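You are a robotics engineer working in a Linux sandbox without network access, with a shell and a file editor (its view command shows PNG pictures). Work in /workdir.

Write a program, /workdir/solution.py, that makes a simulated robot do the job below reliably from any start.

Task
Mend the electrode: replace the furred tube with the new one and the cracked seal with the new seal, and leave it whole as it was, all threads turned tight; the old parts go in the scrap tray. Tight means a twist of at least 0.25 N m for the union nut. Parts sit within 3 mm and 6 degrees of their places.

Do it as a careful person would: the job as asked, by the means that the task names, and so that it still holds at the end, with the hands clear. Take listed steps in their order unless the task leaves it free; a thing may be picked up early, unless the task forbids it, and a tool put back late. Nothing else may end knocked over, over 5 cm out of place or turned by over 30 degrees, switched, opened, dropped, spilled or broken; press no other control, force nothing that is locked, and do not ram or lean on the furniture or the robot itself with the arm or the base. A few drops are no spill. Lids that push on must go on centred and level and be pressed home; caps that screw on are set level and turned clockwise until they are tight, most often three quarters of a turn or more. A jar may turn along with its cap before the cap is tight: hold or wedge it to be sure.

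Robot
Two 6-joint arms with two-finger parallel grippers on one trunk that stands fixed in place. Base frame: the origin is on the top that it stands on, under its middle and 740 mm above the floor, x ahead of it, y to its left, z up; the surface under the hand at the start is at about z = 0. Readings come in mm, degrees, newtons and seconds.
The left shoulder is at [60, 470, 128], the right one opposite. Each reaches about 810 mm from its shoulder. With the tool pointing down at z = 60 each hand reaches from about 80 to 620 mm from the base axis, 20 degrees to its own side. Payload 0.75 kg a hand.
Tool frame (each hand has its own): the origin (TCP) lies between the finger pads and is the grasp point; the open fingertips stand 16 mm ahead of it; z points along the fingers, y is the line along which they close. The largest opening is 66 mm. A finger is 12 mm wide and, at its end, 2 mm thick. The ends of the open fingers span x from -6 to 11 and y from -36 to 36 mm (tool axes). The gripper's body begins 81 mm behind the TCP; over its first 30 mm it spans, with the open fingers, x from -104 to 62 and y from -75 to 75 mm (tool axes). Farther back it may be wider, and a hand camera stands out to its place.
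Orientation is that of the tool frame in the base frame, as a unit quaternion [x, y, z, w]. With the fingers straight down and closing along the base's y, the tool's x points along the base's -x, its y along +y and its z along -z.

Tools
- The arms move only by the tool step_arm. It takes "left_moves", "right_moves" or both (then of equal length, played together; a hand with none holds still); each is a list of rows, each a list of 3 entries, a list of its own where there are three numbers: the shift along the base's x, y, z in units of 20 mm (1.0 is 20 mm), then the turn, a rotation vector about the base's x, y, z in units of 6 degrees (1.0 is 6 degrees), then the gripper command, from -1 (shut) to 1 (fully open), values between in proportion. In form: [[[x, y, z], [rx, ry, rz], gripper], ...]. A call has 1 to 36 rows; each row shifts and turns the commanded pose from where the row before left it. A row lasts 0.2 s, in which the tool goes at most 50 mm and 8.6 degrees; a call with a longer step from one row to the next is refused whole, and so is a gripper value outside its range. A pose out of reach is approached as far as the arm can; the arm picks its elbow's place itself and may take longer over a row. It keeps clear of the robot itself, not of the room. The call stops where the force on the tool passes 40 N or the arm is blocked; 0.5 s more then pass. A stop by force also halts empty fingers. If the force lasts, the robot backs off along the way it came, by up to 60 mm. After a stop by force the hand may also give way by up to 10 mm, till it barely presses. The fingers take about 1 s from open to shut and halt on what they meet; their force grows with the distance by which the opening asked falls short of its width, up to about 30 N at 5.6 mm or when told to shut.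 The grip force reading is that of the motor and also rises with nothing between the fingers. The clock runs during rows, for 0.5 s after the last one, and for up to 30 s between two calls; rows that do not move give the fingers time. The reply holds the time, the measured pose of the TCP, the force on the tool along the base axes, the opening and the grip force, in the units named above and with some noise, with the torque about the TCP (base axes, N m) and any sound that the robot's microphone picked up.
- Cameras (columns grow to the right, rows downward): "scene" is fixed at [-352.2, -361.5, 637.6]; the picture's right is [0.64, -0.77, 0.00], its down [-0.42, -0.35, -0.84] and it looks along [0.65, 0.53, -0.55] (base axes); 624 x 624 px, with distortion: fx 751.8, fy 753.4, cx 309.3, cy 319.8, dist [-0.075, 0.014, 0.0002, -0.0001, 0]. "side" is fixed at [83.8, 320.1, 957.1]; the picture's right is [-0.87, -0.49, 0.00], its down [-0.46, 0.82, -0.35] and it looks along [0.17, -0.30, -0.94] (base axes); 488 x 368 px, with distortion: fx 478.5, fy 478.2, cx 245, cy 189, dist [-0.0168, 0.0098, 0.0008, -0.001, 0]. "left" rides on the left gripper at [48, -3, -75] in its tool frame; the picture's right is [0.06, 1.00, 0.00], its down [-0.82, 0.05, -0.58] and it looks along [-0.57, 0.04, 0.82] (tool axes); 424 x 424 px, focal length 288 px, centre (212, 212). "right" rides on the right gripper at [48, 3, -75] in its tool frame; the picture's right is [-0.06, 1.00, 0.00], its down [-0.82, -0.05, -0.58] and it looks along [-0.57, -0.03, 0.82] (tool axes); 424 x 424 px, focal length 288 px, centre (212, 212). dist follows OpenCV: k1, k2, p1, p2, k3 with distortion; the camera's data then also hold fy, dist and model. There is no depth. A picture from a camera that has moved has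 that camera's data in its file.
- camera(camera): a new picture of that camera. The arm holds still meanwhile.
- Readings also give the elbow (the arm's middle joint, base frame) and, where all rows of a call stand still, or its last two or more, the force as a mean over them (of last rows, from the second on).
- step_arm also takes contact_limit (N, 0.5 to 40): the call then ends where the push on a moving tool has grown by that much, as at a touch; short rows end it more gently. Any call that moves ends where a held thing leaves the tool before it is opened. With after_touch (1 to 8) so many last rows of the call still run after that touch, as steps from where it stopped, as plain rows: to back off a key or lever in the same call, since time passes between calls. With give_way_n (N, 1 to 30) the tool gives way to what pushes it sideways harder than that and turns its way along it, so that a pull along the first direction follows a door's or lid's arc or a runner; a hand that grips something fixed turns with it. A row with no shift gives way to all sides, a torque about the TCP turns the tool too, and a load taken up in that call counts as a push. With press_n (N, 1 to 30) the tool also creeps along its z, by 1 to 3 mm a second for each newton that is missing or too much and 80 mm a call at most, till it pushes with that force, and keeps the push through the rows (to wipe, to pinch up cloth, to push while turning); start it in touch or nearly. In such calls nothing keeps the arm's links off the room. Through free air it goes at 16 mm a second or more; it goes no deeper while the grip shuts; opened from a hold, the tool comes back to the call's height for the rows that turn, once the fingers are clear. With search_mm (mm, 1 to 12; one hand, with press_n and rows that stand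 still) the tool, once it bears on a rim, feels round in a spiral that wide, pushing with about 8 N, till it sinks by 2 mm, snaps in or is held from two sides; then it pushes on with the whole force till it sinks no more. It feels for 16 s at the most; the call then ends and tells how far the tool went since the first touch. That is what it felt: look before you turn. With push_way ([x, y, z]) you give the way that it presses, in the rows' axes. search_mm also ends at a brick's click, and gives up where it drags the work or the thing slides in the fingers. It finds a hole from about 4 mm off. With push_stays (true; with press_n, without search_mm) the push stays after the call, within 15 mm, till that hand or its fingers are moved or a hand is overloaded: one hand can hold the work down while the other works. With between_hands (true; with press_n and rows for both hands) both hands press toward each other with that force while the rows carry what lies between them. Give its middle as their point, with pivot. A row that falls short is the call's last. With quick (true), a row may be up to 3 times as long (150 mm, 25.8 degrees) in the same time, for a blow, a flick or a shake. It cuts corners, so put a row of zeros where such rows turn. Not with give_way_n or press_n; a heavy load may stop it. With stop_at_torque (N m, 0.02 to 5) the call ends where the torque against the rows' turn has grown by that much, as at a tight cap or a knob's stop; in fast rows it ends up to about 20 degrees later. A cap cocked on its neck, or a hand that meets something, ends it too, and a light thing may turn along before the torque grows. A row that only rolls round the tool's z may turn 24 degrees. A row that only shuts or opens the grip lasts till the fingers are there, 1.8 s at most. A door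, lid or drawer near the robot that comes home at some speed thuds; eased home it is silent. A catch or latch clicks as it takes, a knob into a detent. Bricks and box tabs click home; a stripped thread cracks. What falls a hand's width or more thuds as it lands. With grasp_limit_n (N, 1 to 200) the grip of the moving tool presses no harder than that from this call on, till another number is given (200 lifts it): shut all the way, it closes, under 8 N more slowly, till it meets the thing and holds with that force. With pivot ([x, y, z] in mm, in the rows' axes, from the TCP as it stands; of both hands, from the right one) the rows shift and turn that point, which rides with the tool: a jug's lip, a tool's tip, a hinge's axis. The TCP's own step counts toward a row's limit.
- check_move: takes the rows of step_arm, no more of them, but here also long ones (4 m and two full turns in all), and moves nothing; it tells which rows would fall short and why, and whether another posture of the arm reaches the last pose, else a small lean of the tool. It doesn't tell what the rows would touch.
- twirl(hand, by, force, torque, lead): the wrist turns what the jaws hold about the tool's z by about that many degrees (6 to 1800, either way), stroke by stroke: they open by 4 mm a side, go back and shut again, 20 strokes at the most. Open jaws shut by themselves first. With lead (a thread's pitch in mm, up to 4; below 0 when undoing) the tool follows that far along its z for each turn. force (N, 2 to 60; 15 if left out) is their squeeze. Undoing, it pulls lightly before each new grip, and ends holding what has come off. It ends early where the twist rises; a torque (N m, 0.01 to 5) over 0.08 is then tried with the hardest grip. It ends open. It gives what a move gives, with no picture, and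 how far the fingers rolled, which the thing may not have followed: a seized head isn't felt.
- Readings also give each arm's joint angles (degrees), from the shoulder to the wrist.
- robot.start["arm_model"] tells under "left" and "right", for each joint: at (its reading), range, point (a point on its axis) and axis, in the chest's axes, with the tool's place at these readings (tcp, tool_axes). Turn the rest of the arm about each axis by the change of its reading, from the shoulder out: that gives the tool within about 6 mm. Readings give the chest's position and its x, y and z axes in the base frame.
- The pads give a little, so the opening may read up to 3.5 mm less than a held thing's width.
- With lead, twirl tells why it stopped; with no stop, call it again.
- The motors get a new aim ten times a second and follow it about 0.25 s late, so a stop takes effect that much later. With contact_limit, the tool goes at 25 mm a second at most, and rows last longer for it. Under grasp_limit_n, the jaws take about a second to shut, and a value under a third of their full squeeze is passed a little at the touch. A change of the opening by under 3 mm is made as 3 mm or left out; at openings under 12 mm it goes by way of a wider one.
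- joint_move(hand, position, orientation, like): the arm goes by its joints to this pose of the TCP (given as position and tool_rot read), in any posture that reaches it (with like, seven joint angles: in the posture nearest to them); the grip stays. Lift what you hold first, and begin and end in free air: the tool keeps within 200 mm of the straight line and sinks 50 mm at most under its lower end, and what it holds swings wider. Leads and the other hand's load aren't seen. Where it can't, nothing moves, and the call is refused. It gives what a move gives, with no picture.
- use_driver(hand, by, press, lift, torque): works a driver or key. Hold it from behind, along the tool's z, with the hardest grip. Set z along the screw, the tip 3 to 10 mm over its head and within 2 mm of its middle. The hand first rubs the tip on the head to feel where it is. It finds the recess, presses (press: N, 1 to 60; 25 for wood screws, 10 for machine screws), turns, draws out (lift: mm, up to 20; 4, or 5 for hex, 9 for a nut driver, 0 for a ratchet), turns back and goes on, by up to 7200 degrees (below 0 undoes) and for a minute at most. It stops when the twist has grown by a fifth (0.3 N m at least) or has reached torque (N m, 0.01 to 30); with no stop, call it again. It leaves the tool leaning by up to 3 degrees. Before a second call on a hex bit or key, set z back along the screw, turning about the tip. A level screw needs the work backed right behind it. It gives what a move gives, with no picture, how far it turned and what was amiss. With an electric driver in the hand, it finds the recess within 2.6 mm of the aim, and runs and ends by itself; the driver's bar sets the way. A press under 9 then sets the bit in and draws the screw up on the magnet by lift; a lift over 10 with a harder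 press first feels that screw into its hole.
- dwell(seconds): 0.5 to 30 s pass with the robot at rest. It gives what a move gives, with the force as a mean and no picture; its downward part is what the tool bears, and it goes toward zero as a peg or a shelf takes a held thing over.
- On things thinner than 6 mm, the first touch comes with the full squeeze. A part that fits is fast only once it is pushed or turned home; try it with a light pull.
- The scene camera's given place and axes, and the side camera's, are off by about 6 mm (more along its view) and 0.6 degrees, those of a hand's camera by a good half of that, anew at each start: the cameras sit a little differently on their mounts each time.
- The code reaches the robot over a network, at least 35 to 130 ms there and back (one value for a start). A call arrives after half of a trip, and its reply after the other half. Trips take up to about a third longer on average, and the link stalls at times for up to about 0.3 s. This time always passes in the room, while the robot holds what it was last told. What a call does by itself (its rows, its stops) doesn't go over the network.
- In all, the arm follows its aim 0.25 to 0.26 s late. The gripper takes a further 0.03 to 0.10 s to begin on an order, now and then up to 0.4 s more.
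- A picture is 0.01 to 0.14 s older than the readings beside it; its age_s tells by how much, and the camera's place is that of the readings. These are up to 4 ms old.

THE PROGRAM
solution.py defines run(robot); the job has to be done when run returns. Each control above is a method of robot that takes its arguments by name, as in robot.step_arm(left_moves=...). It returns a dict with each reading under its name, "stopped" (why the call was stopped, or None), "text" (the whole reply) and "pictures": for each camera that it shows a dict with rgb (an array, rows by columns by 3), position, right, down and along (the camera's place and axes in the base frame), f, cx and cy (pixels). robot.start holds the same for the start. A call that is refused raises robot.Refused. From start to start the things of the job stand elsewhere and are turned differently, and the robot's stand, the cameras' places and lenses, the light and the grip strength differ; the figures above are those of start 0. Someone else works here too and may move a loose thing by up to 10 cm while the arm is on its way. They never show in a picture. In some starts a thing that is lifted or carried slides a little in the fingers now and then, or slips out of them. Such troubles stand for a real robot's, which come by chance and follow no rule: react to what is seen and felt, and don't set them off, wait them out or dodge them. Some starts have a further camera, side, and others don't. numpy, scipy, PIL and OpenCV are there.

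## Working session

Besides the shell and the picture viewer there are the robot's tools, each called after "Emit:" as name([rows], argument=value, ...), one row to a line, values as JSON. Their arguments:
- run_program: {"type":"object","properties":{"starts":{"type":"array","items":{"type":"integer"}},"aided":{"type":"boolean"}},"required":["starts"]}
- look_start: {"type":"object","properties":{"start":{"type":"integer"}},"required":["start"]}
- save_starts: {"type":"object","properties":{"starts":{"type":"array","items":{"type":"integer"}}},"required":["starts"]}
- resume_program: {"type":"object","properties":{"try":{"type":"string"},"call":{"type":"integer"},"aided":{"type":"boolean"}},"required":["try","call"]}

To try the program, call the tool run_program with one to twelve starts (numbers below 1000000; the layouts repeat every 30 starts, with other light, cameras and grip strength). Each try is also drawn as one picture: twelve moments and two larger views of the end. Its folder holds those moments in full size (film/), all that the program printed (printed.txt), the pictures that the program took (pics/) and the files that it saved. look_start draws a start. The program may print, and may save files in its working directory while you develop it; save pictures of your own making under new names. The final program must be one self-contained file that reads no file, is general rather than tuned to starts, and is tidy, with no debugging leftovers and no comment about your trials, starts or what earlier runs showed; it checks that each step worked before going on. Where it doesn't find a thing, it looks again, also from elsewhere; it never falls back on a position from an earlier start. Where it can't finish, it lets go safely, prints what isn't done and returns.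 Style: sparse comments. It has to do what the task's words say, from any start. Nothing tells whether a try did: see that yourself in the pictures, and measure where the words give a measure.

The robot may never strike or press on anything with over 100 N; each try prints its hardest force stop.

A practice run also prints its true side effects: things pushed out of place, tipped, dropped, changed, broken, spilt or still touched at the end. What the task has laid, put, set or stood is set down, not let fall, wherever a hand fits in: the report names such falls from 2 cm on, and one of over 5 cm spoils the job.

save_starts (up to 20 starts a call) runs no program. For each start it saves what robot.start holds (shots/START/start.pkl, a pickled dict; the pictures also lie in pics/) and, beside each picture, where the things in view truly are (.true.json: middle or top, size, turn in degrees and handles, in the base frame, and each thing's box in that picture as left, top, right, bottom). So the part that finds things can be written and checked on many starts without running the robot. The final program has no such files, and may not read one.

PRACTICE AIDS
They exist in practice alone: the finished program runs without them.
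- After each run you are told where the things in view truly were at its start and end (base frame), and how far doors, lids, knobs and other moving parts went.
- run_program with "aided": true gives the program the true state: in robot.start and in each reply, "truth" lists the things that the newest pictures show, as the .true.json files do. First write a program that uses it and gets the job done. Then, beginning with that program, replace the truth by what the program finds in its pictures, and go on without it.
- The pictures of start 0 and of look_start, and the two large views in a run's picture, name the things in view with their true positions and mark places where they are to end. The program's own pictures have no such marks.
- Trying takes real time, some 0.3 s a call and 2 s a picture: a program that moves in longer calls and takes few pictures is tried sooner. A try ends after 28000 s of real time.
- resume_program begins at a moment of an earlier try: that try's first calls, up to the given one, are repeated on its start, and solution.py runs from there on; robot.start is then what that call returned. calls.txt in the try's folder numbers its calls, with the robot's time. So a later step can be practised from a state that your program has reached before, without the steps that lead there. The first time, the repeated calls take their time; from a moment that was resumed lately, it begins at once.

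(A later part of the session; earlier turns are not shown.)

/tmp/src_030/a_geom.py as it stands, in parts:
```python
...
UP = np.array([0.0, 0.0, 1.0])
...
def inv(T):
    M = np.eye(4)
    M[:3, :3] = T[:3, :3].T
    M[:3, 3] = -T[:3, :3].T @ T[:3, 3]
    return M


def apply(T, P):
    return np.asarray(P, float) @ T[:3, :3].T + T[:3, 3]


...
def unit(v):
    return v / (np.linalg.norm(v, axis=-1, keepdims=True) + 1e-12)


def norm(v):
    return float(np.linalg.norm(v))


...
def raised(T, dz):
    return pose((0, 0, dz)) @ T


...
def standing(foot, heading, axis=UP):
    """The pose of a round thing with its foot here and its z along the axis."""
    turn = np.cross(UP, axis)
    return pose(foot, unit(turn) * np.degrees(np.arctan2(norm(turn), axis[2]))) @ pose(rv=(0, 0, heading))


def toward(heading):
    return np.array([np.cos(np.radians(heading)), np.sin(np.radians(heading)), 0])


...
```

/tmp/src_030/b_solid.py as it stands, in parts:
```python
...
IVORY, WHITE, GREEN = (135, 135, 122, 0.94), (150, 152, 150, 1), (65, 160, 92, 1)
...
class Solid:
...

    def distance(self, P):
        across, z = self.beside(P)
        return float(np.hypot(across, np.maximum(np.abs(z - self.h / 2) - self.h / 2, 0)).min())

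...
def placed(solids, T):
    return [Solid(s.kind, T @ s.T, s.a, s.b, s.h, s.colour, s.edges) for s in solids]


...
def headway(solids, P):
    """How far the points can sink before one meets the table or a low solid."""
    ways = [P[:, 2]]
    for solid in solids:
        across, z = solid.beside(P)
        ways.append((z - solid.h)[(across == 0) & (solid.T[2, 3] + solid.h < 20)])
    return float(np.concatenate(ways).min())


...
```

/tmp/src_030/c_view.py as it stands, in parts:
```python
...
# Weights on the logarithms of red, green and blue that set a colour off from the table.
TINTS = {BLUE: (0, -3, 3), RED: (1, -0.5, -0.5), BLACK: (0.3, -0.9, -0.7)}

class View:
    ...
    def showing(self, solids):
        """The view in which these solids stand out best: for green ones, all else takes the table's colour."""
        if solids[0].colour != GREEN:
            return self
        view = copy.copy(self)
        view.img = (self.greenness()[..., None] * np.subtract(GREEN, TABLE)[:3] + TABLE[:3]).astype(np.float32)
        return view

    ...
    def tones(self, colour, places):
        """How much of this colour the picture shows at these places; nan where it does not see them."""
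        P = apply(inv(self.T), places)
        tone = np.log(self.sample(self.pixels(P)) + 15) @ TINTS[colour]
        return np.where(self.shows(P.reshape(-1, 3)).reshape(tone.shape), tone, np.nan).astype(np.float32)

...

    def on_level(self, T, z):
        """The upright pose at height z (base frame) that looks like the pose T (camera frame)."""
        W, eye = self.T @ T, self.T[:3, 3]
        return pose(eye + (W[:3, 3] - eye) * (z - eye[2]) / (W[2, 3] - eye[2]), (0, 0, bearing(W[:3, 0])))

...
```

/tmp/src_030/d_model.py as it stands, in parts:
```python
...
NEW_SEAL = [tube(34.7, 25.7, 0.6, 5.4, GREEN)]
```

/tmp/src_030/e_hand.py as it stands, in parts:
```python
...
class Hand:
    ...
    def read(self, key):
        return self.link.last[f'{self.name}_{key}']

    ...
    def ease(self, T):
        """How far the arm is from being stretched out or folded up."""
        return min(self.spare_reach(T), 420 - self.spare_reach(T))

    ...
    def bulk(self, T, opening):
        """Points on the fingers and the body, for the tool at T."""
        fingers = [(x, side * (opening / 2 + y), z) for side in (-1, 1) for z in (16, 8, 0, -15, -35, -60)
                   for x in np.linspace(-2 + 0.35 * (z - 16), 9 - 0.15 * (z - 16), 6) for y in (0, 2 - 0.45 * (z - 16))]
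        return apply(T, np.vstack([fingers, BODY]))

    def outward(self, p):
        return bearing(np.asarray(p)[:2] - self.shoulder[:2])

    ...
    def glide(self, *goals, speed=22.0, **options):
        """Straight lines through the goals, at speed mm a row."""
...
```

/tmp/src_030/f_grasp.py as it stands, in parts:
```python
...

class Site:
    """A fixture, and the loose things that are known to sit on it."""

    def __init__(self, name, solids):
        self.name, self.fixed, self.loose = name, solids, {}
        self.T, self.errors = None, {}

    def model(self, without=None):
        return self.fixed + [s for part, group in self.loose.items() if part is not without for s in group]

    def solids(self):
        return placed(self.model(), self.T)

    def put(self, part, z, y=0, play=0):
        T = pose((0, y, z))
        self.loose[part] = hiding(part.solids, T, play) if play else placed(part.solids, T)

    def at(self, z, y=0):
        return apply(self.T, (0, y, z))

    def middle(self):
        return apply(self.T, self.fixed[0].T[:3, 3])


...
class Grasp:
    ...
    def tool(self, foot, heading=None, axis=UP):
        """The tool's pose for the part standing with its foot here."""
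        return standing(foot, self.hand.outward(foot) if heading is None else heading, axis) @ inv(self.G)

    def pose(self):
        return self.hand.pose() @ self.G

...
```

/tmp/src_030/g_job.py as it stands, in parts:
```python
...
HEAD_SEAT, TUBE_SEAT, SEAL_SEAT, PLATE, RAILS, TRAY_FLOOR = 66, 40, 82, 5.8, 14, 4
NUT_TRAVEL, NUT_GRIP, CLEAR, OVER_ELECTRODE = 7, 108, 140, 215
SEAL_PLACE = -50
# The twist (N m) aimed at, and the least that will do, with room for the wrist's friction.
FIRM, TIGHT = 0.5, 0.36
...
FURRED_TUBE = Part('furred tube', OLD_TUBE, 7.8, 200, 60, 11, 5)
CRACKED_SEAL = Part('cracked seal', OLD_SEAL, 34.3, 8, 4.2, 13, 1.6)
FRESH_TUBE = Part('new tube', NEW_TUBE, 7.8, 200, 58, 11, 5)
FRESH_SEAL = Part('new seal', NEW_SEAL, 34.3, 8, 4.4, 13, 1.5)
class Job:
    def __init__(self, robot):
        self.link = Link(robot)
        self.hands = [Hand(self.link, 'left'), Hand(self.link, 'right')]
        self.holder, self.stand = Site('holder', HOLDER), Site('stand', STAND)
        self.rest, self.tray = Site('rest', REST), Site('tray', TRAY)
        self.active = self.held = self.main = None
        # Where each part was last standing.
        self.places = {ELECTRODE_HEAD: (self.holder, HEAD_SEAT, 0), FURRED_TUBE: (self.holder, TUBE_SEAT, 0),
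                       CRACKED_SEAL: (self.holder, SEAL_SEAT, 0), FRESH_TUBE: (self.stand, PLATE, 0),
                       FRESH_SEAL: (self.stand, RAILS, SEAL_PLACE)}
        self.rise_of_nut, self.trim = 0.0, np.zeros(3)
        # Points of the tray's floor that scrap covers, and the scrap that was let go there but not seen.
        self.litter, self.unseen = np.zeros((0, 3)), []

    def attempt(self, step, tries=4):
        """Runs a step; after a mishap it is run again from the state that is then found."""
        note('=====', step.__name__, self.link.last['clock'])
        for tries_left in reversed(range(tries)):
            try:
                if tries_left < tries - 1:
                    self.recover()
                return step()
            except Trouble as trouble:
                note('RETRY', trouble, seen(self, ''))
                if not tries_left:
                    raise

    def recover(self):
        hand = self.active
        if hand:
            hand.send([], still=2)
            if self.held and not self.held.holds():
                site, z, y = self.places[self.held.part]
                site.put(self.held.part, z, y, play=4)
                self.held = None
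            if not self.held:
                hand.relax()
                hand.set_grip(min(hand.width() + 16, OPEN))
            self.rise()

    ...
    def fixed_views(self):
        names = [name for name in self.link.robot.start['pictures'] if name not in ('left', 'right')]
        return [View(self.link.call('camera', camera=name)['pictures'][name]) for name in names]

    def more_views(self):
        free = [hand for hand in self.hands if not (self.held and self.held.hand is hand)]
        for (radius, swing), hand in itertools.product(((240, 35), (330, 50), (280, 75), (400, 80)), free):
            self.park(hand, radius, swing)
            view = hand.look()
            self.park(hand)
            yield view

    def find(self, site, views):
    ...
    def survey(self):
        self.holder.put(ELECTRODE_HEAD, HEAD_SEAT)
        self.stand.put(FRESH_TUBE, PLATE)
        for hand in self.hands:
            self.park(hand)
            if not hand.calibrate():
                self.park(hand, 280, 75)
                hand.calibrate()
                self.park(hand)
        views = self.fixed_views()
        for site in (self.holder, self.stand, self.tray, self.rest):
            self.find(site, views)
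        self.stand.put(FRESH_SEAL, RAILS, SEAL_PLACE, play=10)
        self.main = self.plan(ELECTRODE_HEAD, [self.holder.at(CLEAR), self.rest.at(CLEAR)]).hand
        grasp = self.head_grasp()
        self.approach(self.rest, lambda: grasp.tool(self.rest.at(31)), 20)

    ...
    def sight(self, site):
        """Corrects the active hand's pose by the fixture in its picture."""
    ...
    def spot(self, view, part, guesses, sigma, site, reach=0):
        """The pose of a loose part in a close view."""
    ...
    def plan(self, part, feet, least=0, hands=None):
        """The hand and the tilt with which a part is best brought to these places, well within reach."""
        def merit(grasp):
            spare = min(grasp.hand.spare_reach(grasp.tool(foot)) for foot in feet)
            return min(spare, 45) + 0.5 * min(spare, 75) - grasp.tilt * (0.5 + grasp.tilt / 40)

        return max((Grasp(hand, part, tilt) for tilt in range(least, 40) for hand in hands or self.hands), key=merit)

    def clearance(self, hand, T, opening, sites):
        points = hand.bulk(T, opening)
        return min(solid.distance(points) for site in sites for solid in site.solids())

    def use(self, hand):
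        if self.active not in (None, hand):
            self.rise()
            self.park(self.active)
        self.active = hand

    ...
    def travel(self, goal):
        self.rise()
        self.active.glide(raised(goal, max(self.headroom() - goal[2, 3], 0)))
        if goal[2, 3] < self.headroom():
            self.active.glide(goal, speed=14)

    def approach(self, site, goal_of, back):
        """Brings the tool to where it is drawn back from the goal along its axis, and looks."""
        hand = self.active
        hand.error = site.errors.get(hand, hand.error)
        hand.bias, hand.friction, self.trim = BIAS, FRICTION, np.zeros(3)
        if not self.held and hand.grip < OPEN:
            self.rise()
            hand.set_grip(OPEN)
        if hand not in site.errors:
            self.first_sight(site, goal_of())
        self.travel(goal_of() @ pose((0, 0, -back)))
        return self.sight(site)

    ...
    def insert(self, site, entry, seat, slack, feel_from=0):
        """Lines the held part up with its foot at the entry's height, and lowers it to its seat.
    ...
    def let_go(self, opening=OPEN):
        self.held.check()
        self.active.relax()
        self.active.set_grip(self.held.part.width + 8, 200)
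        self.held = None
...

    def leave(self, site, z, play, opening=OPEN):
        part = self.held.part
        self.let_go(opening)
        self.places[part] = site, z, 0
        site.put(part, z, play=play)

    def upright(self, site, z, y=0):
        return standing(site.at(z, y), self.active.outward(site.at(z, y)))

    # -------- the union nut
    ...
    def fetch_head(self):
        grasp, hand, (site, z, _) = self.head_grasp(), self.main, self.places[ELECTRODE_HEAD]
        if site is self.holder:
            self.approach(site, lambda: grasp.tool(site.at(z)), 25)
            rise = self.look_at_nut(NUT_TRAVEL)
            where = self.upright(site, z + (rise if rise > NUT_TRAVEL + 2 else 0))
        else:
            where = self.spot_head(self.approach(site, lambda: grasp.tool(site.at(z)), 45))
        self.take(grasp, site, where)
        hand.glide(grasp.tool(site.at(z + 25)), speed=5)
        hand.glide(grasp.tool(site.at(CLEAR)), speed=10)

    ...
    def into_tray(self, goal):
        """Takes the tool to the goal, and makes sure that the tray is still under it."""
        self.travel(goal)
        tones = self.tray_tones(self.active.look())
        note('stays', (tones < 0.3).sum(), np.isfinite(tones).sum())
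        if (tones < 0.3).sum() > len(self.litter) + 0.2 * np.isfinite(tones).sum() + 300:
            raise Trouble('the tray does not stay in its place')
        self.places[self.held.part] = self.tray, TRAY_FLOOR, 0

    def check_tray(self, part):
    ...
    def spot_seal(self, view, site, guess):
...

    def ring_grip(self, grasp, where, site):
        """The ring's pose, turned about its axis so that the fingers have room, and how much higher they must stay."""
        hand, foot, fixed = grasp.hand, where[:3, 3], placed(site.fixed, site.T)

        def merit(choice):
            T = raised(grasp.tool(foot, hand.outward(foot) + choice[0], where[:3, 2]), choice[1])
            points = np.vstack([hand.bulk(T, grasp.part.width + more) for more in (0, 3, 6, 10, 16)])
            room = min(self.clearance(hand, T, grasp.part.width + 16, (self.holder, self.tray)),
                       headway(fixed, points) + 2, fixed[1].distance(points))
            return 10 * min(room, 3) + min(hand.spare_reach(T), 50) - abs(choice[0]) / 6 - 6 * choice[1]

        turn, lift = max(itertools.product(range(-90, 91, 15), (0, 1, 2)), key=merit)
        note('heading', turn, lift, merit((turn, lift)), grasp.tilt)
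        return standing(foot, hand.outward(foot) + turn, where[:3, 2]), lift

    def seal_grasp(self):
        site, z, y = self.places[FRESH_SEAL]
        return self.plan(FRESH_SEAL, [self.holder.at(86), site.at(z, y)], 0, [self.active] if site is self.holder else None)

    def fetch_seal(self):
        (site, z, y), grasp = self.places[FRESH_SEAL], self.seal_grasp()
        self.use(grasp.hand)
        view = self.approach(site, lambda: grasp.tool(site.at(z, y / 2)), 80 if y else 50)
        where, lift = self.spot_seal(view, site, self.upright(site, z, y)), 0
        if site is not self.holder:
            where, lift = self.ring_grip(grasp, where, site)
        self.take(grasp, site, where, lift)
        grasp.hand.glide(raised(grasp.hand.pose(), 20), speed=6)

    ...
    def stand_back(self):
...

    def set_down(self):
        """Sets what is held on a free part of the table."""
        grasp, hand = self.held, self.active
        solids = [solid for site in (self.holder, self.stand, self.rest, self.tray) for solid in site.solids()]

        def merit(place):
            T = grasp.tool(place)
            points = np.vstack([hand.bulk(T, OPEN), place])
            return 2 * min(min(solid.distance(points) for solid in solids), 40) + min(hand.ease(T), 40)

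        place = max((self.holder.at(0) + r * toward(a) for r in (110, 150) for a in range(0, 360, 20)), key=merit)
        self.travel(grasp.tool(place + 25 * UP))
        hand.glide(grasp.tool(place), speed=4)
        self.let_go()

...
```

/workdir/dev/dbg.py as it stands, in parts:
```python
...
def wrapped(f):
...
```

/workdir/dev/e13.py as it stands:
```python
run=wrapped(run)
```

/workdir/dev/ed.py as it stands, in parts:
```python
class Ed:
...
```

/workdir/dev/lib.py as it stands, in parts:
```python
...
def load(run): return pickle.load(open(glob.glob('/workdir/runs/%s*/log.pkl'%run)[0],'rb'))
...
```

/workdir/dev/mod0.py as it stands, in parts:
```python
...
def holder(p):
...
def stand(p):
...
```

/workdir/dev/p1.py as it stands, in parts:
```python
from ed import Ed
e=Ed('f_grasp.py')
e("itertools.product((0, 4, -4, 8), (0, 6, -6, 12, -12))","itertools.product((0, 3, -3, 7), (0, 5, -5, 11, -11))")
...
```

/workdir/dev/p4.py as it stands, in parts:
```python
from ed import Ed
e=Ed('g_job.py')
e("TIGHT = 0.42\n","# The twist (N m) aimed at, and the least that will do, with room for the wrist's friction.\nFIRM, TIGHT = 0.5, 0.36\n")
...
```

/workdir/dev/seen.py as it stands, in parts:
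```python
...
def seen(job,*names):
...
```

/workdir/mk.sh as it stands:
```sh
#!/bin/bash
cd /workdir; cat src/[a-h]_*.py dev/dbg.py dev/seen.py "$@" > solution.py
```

```bash
cd /workdir/dev && cat > p5.py <<'EOF'
from ed import Ed
e=Ed('f_grasp.py')
e('''    def put(self, part, z, y=0, play=0):
        T = pose((0, y, z))
''','''    def put(self, part, z, xy=MIDDLE, play=0):
        T = pose((*xy, z))
''')
e('''    def at(self, z, y=0):
        return apply(self.T, (0, y, z))
''','''    def at(self, z, xy=MIDDLE):
        return apply(self.T, (*xy, z))
''')
e('''grasps

class Site''','''grasps

MIDDLE = np.zeros(2)


class Site''')
e=Ed('c_view.py')
e("BLACK: (0.3, -0.9, -0.7)}","BLACK: (0.3, -0.9, -0.7), GREEN: (0, 2, -2)}")
e('''    def on_level(self''','''    def ring(self, solids, middle, radius):
        """How plainly a green ring shows within radius of middle, and where it is if it lies on the table."""
        x, y = np.meshgrid(*[np.arange(-radius, radius + 1, 2.0)] * 2)
        places = np.dstack([x + middle[0], y + middle[1], 0 * x + solids[0].h])
        off = np.abs(2 * np.hypot(*np.mgrid[-15:16, -15:16]) - (solids[0].a + solids[0].b) / 2)
        kernel = (off < 3) / (off < 3).sum() - (off > 9) / (off > 9).sum()
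        score = cv2.filter2D(np.clip(np.nan_to_num(self.showing(solids).tones(GREEN, places)), 0, 1), -1, kernel)
        return float(score.max()), places[np.unravel_index(score.argmax(), score.shape)]

    def on_level(self''')
e=Ed('g_job.py')
e("SEAL_PLACE = -50\n","ON_RAILS = np.array([0, -50])\n")
e('''        self.active = self.held = self.main = None
''','''        self.sites = self.holder, self.stand, self.tray, self.rest
        self.active = self.held = self.main = None
''')
e('''(self.holder, HEAD_SEAT, 0), FURRED_TUBE: (self.holder, TUBE_SEAT, 0),
                       CRACKED_SEAL: (self.holder, SEAL_SEAT, 0), FRESH_TUBE: (self.stand, PLATE, 0),
                       FRESH_SEAL: (self.stand, RAILS, SEAL_PLACE)}
        self.rise_of_nut, self.trim = 0.0, np.zeros(3)
''','''(self.holder, HEAD_SEAT, MIDDLE), FURRED_TUBE: (self.holder, TUBE_SEAT, MIDDLE),
                       CRACKED_SEAL: (self.holder, SEAL_SEAT, MIDDLE), FRESH_TUBE: (self.stand, PLATE, MIDDLE),
                       FRESH_SEAL: (self.stand, RAILS, ON_RAILS)}
        self.rise_of_nut, self.trim, self.mishaps = 0.0, np.zeros(3), 0
''')
e('''        for tries_left in reversed(range(tries)):
            try:
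                if tries_left < tries - 1:
                    self.recover()
                return step()
            except Trouble as trouble:
                note('RETRY', trouble, seen(self, ''))
                if not tries_left:
                    raise
''','''        for mishaps in range(tries):
            self.mishaps = mishaps
            try:
                if mishaps:
                    self.recover()
                return step()
            except Trouble as trouble:
                note('RETRY', trouble, seen(self, ''))
                if mishaps == tries - 1:
                    raise
''')
e('''                site, z, y = self.places[self.held.part]
                site.put(self.held.part, z, y, play=4)
''','''                site, z, xy = self.places[self.held.part]
                site.put(self.held.part, z, xy, play=4)
''')
e("        for site in (self.holder, self.stand, self.tray, self.rest):\n            self.find(site, views)","        for site in self.sites:\n            self.find(site, views)")
e("self.stand.put(FRESH_SEAL, RAILS, SEAL_PLACE, play=10)","self.stand.put(FRESH_SEAL, RAILS, ON_RAILS, play=10)")
e('''and looks."""
        hand = self.active
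        hand.error = site.errors.get''','''and looks; each new try from elsewhere."""
        hand = self.active
        hand.error = site.errors.get''')
e("        self.travel(goal_of() @ pose((0, 0, -back)))","        self.travel(goal_of() @ pose((0, 0, -back - 12 * self.mishaps)))")
e("        self.places[part] = site, z, 0\n","        self.places[part] = site, z, MIDDLE\n")
e('''    def upright(self, site, z, y=0):
        return standing(site.at(z, y), self.active.outward(site.at(z, y)))
''','''    def upright(self, site, z, xy=MIDDLE):
        return standing(site.at(z, xy), self.active.outward(site.at(z, xy)))
''')
e("self.tray, TRAY_FLOOR, 0\n","self.tray, TRAY_FLOOR, MIDDLE\n")
e('''        if site is self.holder:
            return self.spot(view, FRESH_SEAL''','''        if guess[2, 3] > SEAL_SEAT - 1:
            return self.spot(view, FRESH_SEAL''')
e('''    def ring_grip(self, grasp, where, site):
        """The ring's pose, turned about its axis so that the fingers have room, and how much higher they must stay."""
        hand, foot, fixed = grasp.hand, where[:3, 3], placed(site.fixed, site.T)
''','''    def hunt_seal(self):
        """Looks for the new seal all over the table, and notes where it lies from the nearest fixture."""
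        self.stand_back()
        for view in itertools.chain(self.fixed_views(), self.more_views()):
            quality, place = view.ring(NEW_SEAL, self.holder.at(0), 400)
            note('hunt', quality, place, seen(self, 'new seal'))
            if quality > 0.2:
                break
        else:
            return
        site = min((self.holder, self.stand, self.rest), key=lambda site: norm(site.middle() - place))
        if norm(np.cross(unit(place - view.T[:3, 3]), place - self.holder.at(SEAL_SEAT))) < 28:
            self.places[FRESH_SEAL] = self.holder, SEAL_SEAT, MIDDLE
        else:
            self.places[FRESH_SEAL] = site, 0, apply(inv(site.T), place)[:2]
        for site in self.sites:
            site.loose.pop(FRESH_SEAL, None)

    def ring_grip(self, grasp, where):
        """The ring's pose, turned about its axis so that the fingers have room, and how much higher they must stay."""
        hand, foot = grasp.hand, where[:3, 3]
        solids = [solid for site in self.sites for solid in placed(site.model(without=FRESH_SEAL), site.T)]
        tall = [solid for solid in solids if not solid.low()]
''')
e('''            room = min(self.clearance(hand, T, grasp.part.width + 16, (self.holder, self.tray)),
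                       headway(fixed, points) + 2, fixed[1].distance(points))
''','''            room = min(headway(solids, points) + 2, *(solid.distance(points) for solid in tall))
''')
e('''        site, z, y = self.places[FRESH_SEAL]
        return self.plan(FRESH_SEAL, [self.holder.at(86), site.at(z, y)], 0, [self.active] if site is self.holder else None)
''','''        site, z, xy = self.places[FRESH_SEAL]
        return self.plan(FRESH_SEAL, [self.holder.at(86), site.at(z, xy)], 0, [self.active] if z == SEAL_SEAT else None)
''')
e('''        (site, z, y), grasp = self.places[FRESH_SEAL], self.seal_grasp()
        self.use(grasp.hand)
        view = self.approach(site, lambda: grasp.tool(site.at(z, y / 2)), 80 if y else 50)
        where, lift = self.spot_seal(view, site, self.upright(site, z, y)), 0
        if site is not self.holder:
            where, lift = self.ring_grip(grasp, where, site)
''','''        (site, z, xy), grasp = self.places[FRESH_SEAL], self.seal_grasp()
        self.use(grasp.hand)
        back = {SEAL_SEAT: 50, RAILS: 80}.get(z, CLEAR)
        view = self.approach(site, lambda: grasp.tool(site.at(z, xy - 25 * unit(xy))), back)
        try:
            where, lift = self.spot_seal(view, site, self.upright(site, z, xy)), 0
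        except Trouble:
            self.hunt_seal()
            raise
        if back == CLEAR:
            above = self.ring_grip(grasp, where)[0] @ inv(grasp.G)
            grasp.hand.glide(raised(above, CLEAR), raised(above, 50), speed=12)
            where = self.spot_seal(self.sight(site), site, where)
        if z != SEAL_SEAT:
            where, lift = self.ring_grip(grasp, where)
''')
e("for site in (self.holder, self.stand, self.rest, self.tray) for solid in site.solids()]","for site in self.sites for solid in site.solids()]")
e('''        points = hand.bulk(T, opening)
        return min(solid.distance(points) for site in sites for solid in site.solids())
''','''        points = hand.bulk(T, opening)
        return min(solid.distance(points) for site in sites for solid in site.solids())
''')
e=Ed('b_solid.py')
e('''    def distance(self, P):''','''    def low(self):
        return self.T[2, 3] + self.h < 20

    def distance(self, P):''')
e("(across == 0) & (solid.T[2, 3] + solid.h < 20)]","(across == 0) & solid.low()]")
EOF
python p5.py && cd .. && ./mk.sh dev/e13.py && cat > dev/t_ring.py <<'EOF'
import sys,pickle,glob,json
sys.path.insert(0,'/workdir')
import importlib.util
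src=''.join(open(f).read() for f in sorted(glob.glob('/workdir/src/[a-h]_*.py')))
exec(src)
def note(*a): pass
for d in sorted(glob.glob('/workdir/runs/030_*')+glob.glob('/workdir/runs/029_*')):
    L=pickle.load(open(d+'/log.pkl','rb'))
    tr={t['name']:t for t in L[0][2]['truth'] if 'centre' in t}
    out=[]
    n=0
    for name,kw,r in L[:14]:
        if name=='camera':
            v=View(r['pictures'][kw['camera']])
            q,p=v.ring(NEW_SEAL,np.array(tr['electrode holder']['centre']),400)
            out.append('%s %.2f %s'%(kw['camera'][:2],q,np.round(p[:2]-tr['new seal']['centre'][:2]).astype(int).tolist()))
    print(d[-3:],' | '.join(out))
    del L
EOF
python dev/t_ring.py
```

```text
110 le 0.01 [336, 242] | ri 0.03 [344, 184] | sc 0.97 [14, 8] | si 0.78 [2, 0] | le 0.02 [354, 240] | le 0.02 [308, 262] | le 0.04 [412, 238]
111 le 0.03 [12, 153] | ri 0.98 [-6, -21] | sc 0.96 [2, -7] | si 0.84 [-6, -7] | le 0.03 [282, 379] | le 0.05 [284, 377]
112 le 0.22 [420, 22] | ri 0.95 [-6, -4] | sc 0.99 [-6, 2] | si 0.86 [-2, -2] | le 0.02 [60, 130] | le 0.00 [272, 552]
113 le 0.12 [408, 232] | ri 0.94 [-10, -12] | sc 0.83 [6, -16] | si 0.81 [-12, -8] | le 0.03 [264, 78] | le 0.03 [420, 16]Traceback (most recent call last):
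  File "/workdir/dev/t_ring.py", line 15, in <module>
    q,p=v.ring(NEW_SEAL,np.array(tr['electrode holder']['centre']),400)
                                 ~~^^^^^^^^^^^^^^^^^^^^
KeyError: 'electrode holder'
```

```bash
cd /workdir && sed -i 's/if quality > 0.2:/if quality > 0.4:/' src/g_job.py && cat > dev/e14.py <<'EOF'
_fit=Job.fit_seal
def fit_seal(self):
    if not hasattr(self,'moved_it'):
        self.moved_it=True
        self.fetch_seal()
        grasp,hand=self.held,self.active
        rng=np.random.default_rng(int(abs(self.link.robot.start['left_position'][0])*10))
        solids=[s for site in self.sites for s in site.solids()]
        for _ in range(2000):
            base=self.stand.at(0,ON_RAILS) if rng.random()<0.7 else self.stand.at(0,(0,70))
            place=base+rng.uniform(40,100)*toward(rng.uniform(0,360))
            T=grasp.tool(place)
            if min(s.distance(np.array([place])) for s in solids)>24 and min(s.distance(hand.bulk(T,50)) for s in solids)>6 and hand.ease(T)>20: break
        self.travel(grasp.tool(place+25*UP)); hand.glide(grasp.tool(place),speed=4); self.let_go(0)
        self.stand.put(FRESH_SEAL, RAILS, ON_RAILS, play=10)
        self.stand_back()
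        note('DISPLACED',place,seen(self,'new seal'))
    _fit(self)
Job.fit_seal=fit_seal
run=wrapped(run)
EOF
./mk.sh dev/e14.py
```

```text
(no output)
```

Emit:
run_program(starts=[133,134,135,136,137,138,139,140,141,142], aided=true)

```text
start 133: the program ran to its end; ended at 456 s after 346 calls; force stops 0; side effects: none; picture: runs/031_start133/film.png
truly, at the start (base frame, mm): new tube middle [190.0, -112.0, 49.0], turned -90.0 degrees; new seal middle [190.0, -162.0, 17.0], turned -90.0 degrees; electrode shank middle [210.0, 50.0, 113.0], turned -90.0 degrees; spatter guard middle [210.0, 50.0, 122.0], turned -90.0 degrees; union nut middle [210.0, 50.0, 91.0], turned -90.0 degrees; electrode tip middle [210.0, 50.0, 162.0], turned -90.0 degrees; scrap tray top [320.0, -150.0, 4.0], turned -90.0 degrees; electrode holder middle [210.0, 50.0, 43.0], turned -90.0 degrees; leaflet middle [441.0, 176.0, 133.0], turned -84.0 degrees; scrap tray middle [320.0, -150.0, 13.0], turned -90.0 degrees
truly, at the end (base frame, mm): new tube middle [211.0, 50.0, 83.0], turned -88.0 degrees; new seal middle [210.0, 50.0, 85.0], turned -79.0 degrees; electrode shank middle [210.0, 50.0, 113.0], turned -89.0 degrees; spatter guard middle [210.0, 50.0, 121.0], turned -133.0 degrees; union nut middle [210.0, 50.0, 90.0], turned -129.0 degrees; electrode tip middle [210.0, 50.0, 162.0], turned -89.0 degrees; furred tube middle [306.0, -138.0, 9.0], turned -15.0 degrees; cracked seal middle [344.0, -142.0, 7.0], turned -116.0 degrees; scrap tray top [326.0, -141.0, 4.0], turned -89.0 degrees; leaflet middle [441.0, 176.0, 133.0], turned -84.0 degrees; scrap tray middle [326.0, -141.0, 13.0], turned -89.0 degrees; electrode holder middle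 [210.0, 50.0, 43.0], turned -90.0 degrees
The electrode is mended.

start 134: the program ran to its end; ended at 342 s after 254 calls; force stops 0; side effects: none; picture: runs/031_start134/film.png
truly, at the start (base frame, mm): new tube middle [240.0, -162.0, 49.0], turned -90.0 degrees; new seal middle [242.0, -209.0, 17.0], turned -93.0 degrees; electrode shank middle [260.0, 0.0, 113.0], turned -90.0 degrees; spatter guard middle [260.0, 0.0, 122.0], turned -90.0 degrees; union nut middle [260.0, 0.0, 91.0], turned -90.0 degrees; electrode tip middle [260.0, 0.0, 162.0], turned -90.0 degrees; scrap tray top [370.0, -200.0, 4.0], turned -90.0 degrees; electrode holder middle [260.0, 0.0, 43.0], turned -90.0 degrees; scrap tray middle [370.0, -200.0, 13.0], turned -90.0 degrees; leaflet middle [593.0, -52.0, 133.0], turned -105.0 degrees
truly, at the end (base frame, mm): new tube middle [260.0, 0.0, 83.0], turned -83.0 degrees; new seal middle [169.0, -193.0, 3.0], turned -80.0 degrees; electrode shank middle [350.0, 232.0, 53.0], turned -71.0 degrees; spatter guard middle [349.0, 233.0, 62.0], turned 84.0 degrees; union nut middle [349.0, 233.0, 31.0], turned 85.0 degrees; electrode tip middle [350.0, 232.0, 102.0], turned -71.0 degrees; furred tube middle [357.0, -196.0, 9.0], turned -19.0 degrees; cracked seal middle [396.0, -199.0, 7.0], turned -117.0 degrees; scrap tray top [374.0, -196.0, 4.0], turned -90.0 degrees; scrap tray middle [374.0, -196.0, 13.0], turned -90.0 degrees; electrode holder middle [260.0, 0.0, 43.0], turned -91.0 degrees
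Stopped: the new seal is not where it was. Not done: fitting the new seal, putting the head back, tightening the union nut, taking the hands clear.

start 135: the program ran to its end; ended at 488 s after 377 calls; force stops 0; side effects: none; picture: runs/031_start135/film.png
truly, at the start (base frame, mm): new tube middle [240.0, -62.0, 49.0], turned -90.0 degrees; new seal middle [240.0, -112.0, 17.0], turned -90.0 degrees; electrode shank middle [260.0, 100.0, 113.0], turned -90.0 degrees; spatter guard middle [260.0, 100.0, 122.0], turned -90.0 degrees; union nut middle [260.0, 100.0, 91.0], turned -90.0 degrees; electrode tip middle [260.0, 100.0, 162.0], turned -90.0 degrees; scrap tray top [370.0, -100.0, 4.0], turned -90.0 degrees; electrode holder middle [260.0, 100.0, 43.0], turned -90.0 degrees; scrap tray middle [370.0, -100.0, 13.0], turned -90.0 degrees; leaflet middle [504.0, 216.0, 133.0], turned -96.0 degrees
truly, at the end (base frame, mm): new tube middle [260.0, 101.0, 83.0], turned -80.0 degrees; new seal middle [260.0, 100.0, 85.0], turned -10.0 degrees; electrode shank middle [260.0, 100.0, 113.0], turned -92.0 degrees; spatter guard middle [260.0, 101.0, 121.0], turned -132.0 degrees; union nut middle [260.0, 100.0, 90.0], turned -132.0 degrees; electrode tip middle [260.0, 100.0, 162.0], turned -92.0 degrees; furred tube middle [368.0, -90.0, 8.0], turned 22.0 degrees; cracked seal middle [366.0, -136.0, 11.0], turned -94.0 degrees; scrap tray top [370.0, -101.0, 4.0], turned -90.0 degrees; leaflet middle [504.0, 216.0, 133.0], turned -96.0 degrees; electrode holder middle [260.0, 100.0, 43.0], turned -90.0 degrees; scrap tray middle [370.0, -101.0, 13.0], turned -90.0 degrees
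The electrode is mended.

start 136: the program ran to its end; ended at 467 s after 363 calls; force stops 0; side effects: none; picture: runs/031_start136/film.png
truly, at the start (base frame, mm): new tube middle [240.0, -112.0, 49.0], turned -90.0 degrees; new seal middle [240.0, -162.0, 17.0], turned -90.0 degrees; electrode shank middle [260.0, 50.0, 113.0], turned -90.0 degrees; spatter guard middle [260.0, 50.0, 122.0], turned -90.0 degrees; union nut middle [260.0, 50.0, 91.0], turned -90.0 degrees; electrode tip middle [260.0, 50.0, 162.0], turned -90.0 degrees; scrap tray top [370.0, -150.0, 4.0], turned -90.0 degrees; electrode holder middle [260.0, 50.0, 43.0], turned -90.0 degrees; scrap tray middle [370.0, -150.0, 13.0], turned -90.0 degrees; leaflet middle [531.0, 202.0, 133.0], turned -77.0 degrees
truly, at the end (base frame, mm): new tube middle [260.0, 50.0, 83.0], turned -85.0 degrees; new seal middle [260.0, 50.0, 85.0], turned -78.0 degrees; electrode shank middle [260.0, 50.0, 113.0], turned -90.0 degrees; spatter guard middle [260.0, 50.0, 121.0], turned -135.0 degrees; union nut middle [260.0, 50.0, 90.0], turned -134.0 degrees; electrode tip middle [260.0, 50.0, 162.0], turned -90.0 degrees; furred tube middle [359.0, -150.0, 9.0], turned -22.0 degrees; cracked seal middle [394.0, -160.0, 7.0], turned -117.0 degrees; scrap tray top [375.0, -148.0, 4.0], turned -90.0 degrees; leaflet middle [531.0, 202.0, 133.0], turned -77.0 degrees; scrap tray middle [375.0, -148.0, 13.0], turned -90.0 degrees; electrode holder middle [260.0, 50.0, 43.0], turned -90.0 degrees
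The electrode is mended.

start 137: the program ran to its end; ended at 480 s after 366 calls; force stops 0; side effects: none; picture: runs/031_start137/film.png
truly, at the start (base frame, mm): new tube middle [290.0, -12.0, 49.0], turned -90.0 degrees; new seal middle [290.0, -62.0, 17.0], turned -90.0 degrees; electrode shank middle [310.0, 150.0, 113.0], turned -90.0 degrees; spatter guard middle [310.0, 150.0, 122.0], turned -90.0 degrees; union nut middle [310.0, 150.0, 91.0], turned -90.0 degrees; electrode tip middle [310.0, 150.0, 162.0], turned -90.0 degrees; scrap tray top [420.0, -50.0, 4.0], turned -90.0 degrees; electrode holder middle [310.0, 150.0, 43.0], turned -90.0 degrees; leaflet middle [645.0, 103.0, 133.0], turned -84.0 degrees
truly, at the end (base frame, mm): new tube middle [310.0, 150.0, 83.0], turned -73.0 degrees; new seal middle [310.0, 150.0, 85.0], turned -111.0 degrees; electrode shank middle [310.0, 150.0, 113.0], turned -90.0 degrees; spatter guard middle [310.0, 150.0, 121.0], turned -139.0 degrees; union nut middle [310.0, 150.0, 90.0], turned -139.0 degrees; electrode tip middle [310.0, 150.0, 162.0], turned -90.0 degrees; furred tube middle [440.0, -47.0, 9.0], turned -159.0 degrees; cracked seal middle [408.0, -50.0, 7.0], turned -93.0 degrees; scrap tray top [422.0, -52.0, 4.0], turned -90.0 degrees; electrode holder middle [310.0, 150.0, 43.0], turned -91.0 degrees
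The electrode is mended.

start 138: the program ran to its end; ended at 337 s after 260 calls; force stops 0; side effects: none; picture: runs/031_start138/film.png
truly, at the start (base frame, mm): new tube middle [240.0, -162.0, 49.0], turned -90.0 degrees; new seal middle [240.0, -212.0, 17.0], turned -90.0 degrees; electrode shank middle [260.0, 0.0, 113.0], turned -90.0 degrees; spatter guard middle [260.0, 0.0, 122.0], turned -90.0 degrees; union nut middle [260.0, 0.0, 91.0], turned -90.0 degrees; electrode tip middle [260.0, 0.0, 162.0], turned -90.0 degrees; scrap tray top [370.0, -200.0, 4.0], turned -90.0 degrees; scrap tray middle [370.0, -200.0, 13.0], turned -90.0 degrees; electrode holder middle [260.0, 0.0, 43.0], turned -90.0 degrees; leaflet middle [606.0, 8.0, 133.0], turned -79.0 degrees
truly, at the end (base frame, mm): new tube middle [260.0, 0.0, 83.0], turned -82.0 degrees; new seal middle [187.0, -259.0, 3.0], turned -87.0 degrees; electrode shank middle [349.0, 232.0, 53.0], turned -74.0 degrees; spatter guard middle [349.0, 233.0, 62.0], turned 79.0 degrees; union nut middle [349.0, 233.0, 31.0], turned 78.0 degrees; electrode tip middle [349.0, 232.0, 102.0], turned -74.0 degrees; furred tube middle [354.0, -196.0, 8.0], turned -21.0 degrees; cracked seal middle [383.0, -200.0, 7.0], turned -118.0 degrees; scrap tray top [376.0, -196.0, 4.0], turned -91.0 degrees; scrap tray middle [376.0, -196.0, 13.0], turned -91.0 degrees; electrode holder middle [260.0, 0.0, 43.0], turned -90.0 degrees
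Stopped: the new seal is not where it was. Not done: fitting the new seal, putting the head back, tightening the union nut, taking the hands clear.

start 139: the program ran to its end; ended at 472 s after 341 calls; force stops 0; side effects: none; picture: runs/031_start139/film.png
truly, at the start (base frame, mm): new tube middle [190.0, -62.0, 49.0], turned -90.0 degrees; new seal middle [198.0, -111.0, 17.0], turned -91.0 degrees; electrode shank middle [210.0, 100.0, 113.0], turned -90.0 degrees; spatter guard middle [210.0, 100.0, 122.0], turned -90.0 degrees; union nut middle [210.0, 100.0, 91.0], turned -90.0 degrees; electrode tip middle [210.0, 100.0, 162.0], turned -90.0 degrees; scrap tray top [320.0, -100.0, 4.0], turned -90.0 degrees; leaflet middle [447.0, 255.0, 133.0], turned -86.0 degrees; electrode holder middle [210.0, 100.0, 43.0], turned -90.0 degrees; scrap tray middle [320.0, -100.0, 13.0], turned -90.0 degrees
truly, at the end (base frame, mm): new tube middle [210.0, 100.0, 83.0], turned -87.0 degrees; new seal middle [210.0, 100.0, 85.0], turned -52.0 degrees; electrode shank middle [210.0, 101.0, 113.0], turned -90.0 degrees; spatter guard middle [210.0, 101.0, 121.0], turned -135.0 degrees; union nut middle [210.0, 100.0, 90.0], turned -134.0 degrees; electrode tip middle [210.0, 101.0, 162.0], turned -90.0 degrees; furred tube middle [311.0, -94.0, 9.0], turned -20.0 degrees; cracked seal middle [344.0, -101.0, 7.0], turned -85.0 degrees; scrap tray top [327.0, -92.0, 4.0], turned -90.0 degrees; leaflet middle [447.0, 255.0, 133.0], turned -86.0 degrees; electrode holder middle [210.0, 100.0, 43.0], turned -90.0 degrees; scrap tray middle [327.0, -92.0, 13.0], turned -90.0 degrees
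The electrode is mended.

start 140: the program ran to its end; ended at 660 s after 494 calls; force stops 0; side effects: none; picture: runs/031_start140/film.png
truly, at the start (base frame, mm): new tube middle [140.0, -12.0, 49.0], turned -90.0 degrees; new seal middle [140.0, -62.0, 17.0], turned -90.0 degrees; electrode shank middle [160.0, 150.0, 113.0], turned -90.0 degrees; spatter guard middle [160.0, 150.0, 122.0], turned -90.0 degrees; union nut middle [160.0, 150.0, 91.0], turned -90.0 degrees; electrode tip middle [160.0, 150.0, 162.0], turned -90.0 degrees; scrap tray top [270.0, -50.0, 4.0], turned -90.0 degrees; electrode holder middle [160.0, 150.0, 43.0], turned -90.0 degrees; leaflet middle [502.0, 93.0, 133.0], turned -101.0 degrees
truly, at the end (base frame, mm): new tube middle [160.0, 150.0, 83.0], turned -81.0 degrees; new seal middle [160.0, 150.0, 85.0], turned -83.0 degrees; electrode shank middle [160.0, 151.0, 113.0], turned -84.0 degrees; spatter guard middle [160.0, 150.0, 121.0], turned -130.0 degrees; union nut middle [160.0, 150.0, 90.0], turned -130.0 degrees; electrode tip middle [160.0, 151.0, 162.0], turned -84.0 degrees; furred tube middle [267.0, -64.0, 8.0], turned -178.0 degrees; cracked seal middle [282.0, -62.0, 12.0], turned -80.0 degrees; scrap tray top [272.0, -60.0, 4.0], turned -90.0 degrees; electrode holder middle [160.0, 150.0, 43.0], turned -90.0 degrees; leaflet middle [502.0, 93.0, 133.0], turned -101.0 degrees; scrap tray middle [272.0, -60.0, 13.0], turned -90.0 degrees
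The electrode is mended.

start 141: the program ran to its end; ended at 463 s after 365 calls; force stops 0; side effects: none; picture: runs/031_start141/film.png
truly, at the start (base frame, mm): new tube middle [190.0, -112.0, 49.0], turned -90.0 degrees; new seal middle [196.0, -161.0, 17.0], turned -93.0 degrees; electrode shank middle [210.0, 50.0, 113.0], turned -90.0 degrees; spatter guard middle [210.0, 50.0, 122.0], turned -90.0 degrees; union nut middle [210.0, 50.0, 91.0], turned -90.0 degrees; electrode tip middle [210.0, 50.0, 162.0], turned -90.0 degrees; scrap tray top [320.0, -150.0, 4.0], turned -90.0 degrees; electrode holder middle [210.0, 50.0, 43.0], turned -90.0 degrees; scrap tray middle [320.0, -150.0, 13.0], turned -90.0 degrees; leaflet middle [543.0, 85.0, 133.0], turned -79.0 degrees
truly, at the end (base frame, mm): new tube middle [210.0, 50.0, 83.0], turned -88.0 degrees; new seal middle [210.0, 50.0, 85.0], turned -97.0 degrees; electrode shank middle [210.0, 50.0, 113.0], turned -91.0 degrees; spatter guard middle [210.0, 50.0, 121.0], turned -136.0 degrees; union nut middle [210.0, 50.0, 90.0], turned -136.0 degrees; electrode tip middle [210.0, 50.0, 162.0], turned -91.0 degrees; furred tube middle [309.0, -161.0, 9.0], turned -24.0 degrees; cracked seal middle [345.0, -179.0, 7.0], turned -118.0 degrees; scrap tray top [327.0, -140.0, 4.0], turned -90.0 degrees; scrap tray middle [327.0, -140.0, 13.0], turned -90.0 degrees; electrode holder middle [210.0, 50.0, 43.0], turned -91.0 degrees; leaflet middle [543.0, 85.0, 133.0], turned -79.0 degrees
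The electrode is mended.

start 142: the program ran to its end; ended at 504 s after 348 calls; force stops 0; side effects: none; picture: runs/031_start142/film.png
truly, at the start (base frame, mm): new tube middle [240.0, -62.0, 49.0], turned -90.0 degrees; new seal middle [240.0, -112.0, 17.0], turned -90.0 degrees; electrode shank middle [260.0, 100.0, 113.0], turned -90.0 degrees; spatter guard middle [260.0, 100.0, 122.0], turned -90.0 degrees; union nut middle [260.0, 100.0, 91.0], turned -90.0 degrees; electrode tip middle [260.0, 100.0, 162.0], turned -90.0 degrees; scrap tray top [370.0, -100.0, 4.0], turned -90.0 degrees; electrode holder middle [260.0, 100.0, 43.0], turned -90.0 degrees; scrap tray middle [370.0, -100.0, 13.0], turned -90.0 degrees; leaflet middle [534.0, 219.0, 133.0], turned -104.0 degrees
truly, at the end (base frame, mm): new tube middle [260.0, 100.0, 83.0], turned -81.0 degrees; new seal middle [260.0, 100.0, 85.0], turned -64.0 degrees; electrode shank middle [260.0, 100.0, 113.0], turned -92.0 degrees; spatter guard middle [260.0, 100.0, 121.0], turned -136.0 degrees; union nut middle [260.0, 100.0, 90.0], turned -133.0 degrees; electrode tip middle [260.0, 100.0, 162.0], turned -92.0 degrees; furred tube middle [385.0, -95.0, 9.0], turned 21.0 degrees; cracked seal middle [349.0, -105.0, 7.0], turned -112.0 degrees; scrap tray top [368.0, -101.0, 4.0], turned -91.0 degrees; electrode holder middle [260.0, 100.0, 43.0], turned -91.0 degrees; leaflet middle [534.0, 219.0, 133.0], turned -104.0 degrees; scrap tray middle [368.0, -101.0, 13.0], turned -91.0 degrees
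The electrode is mended.
```

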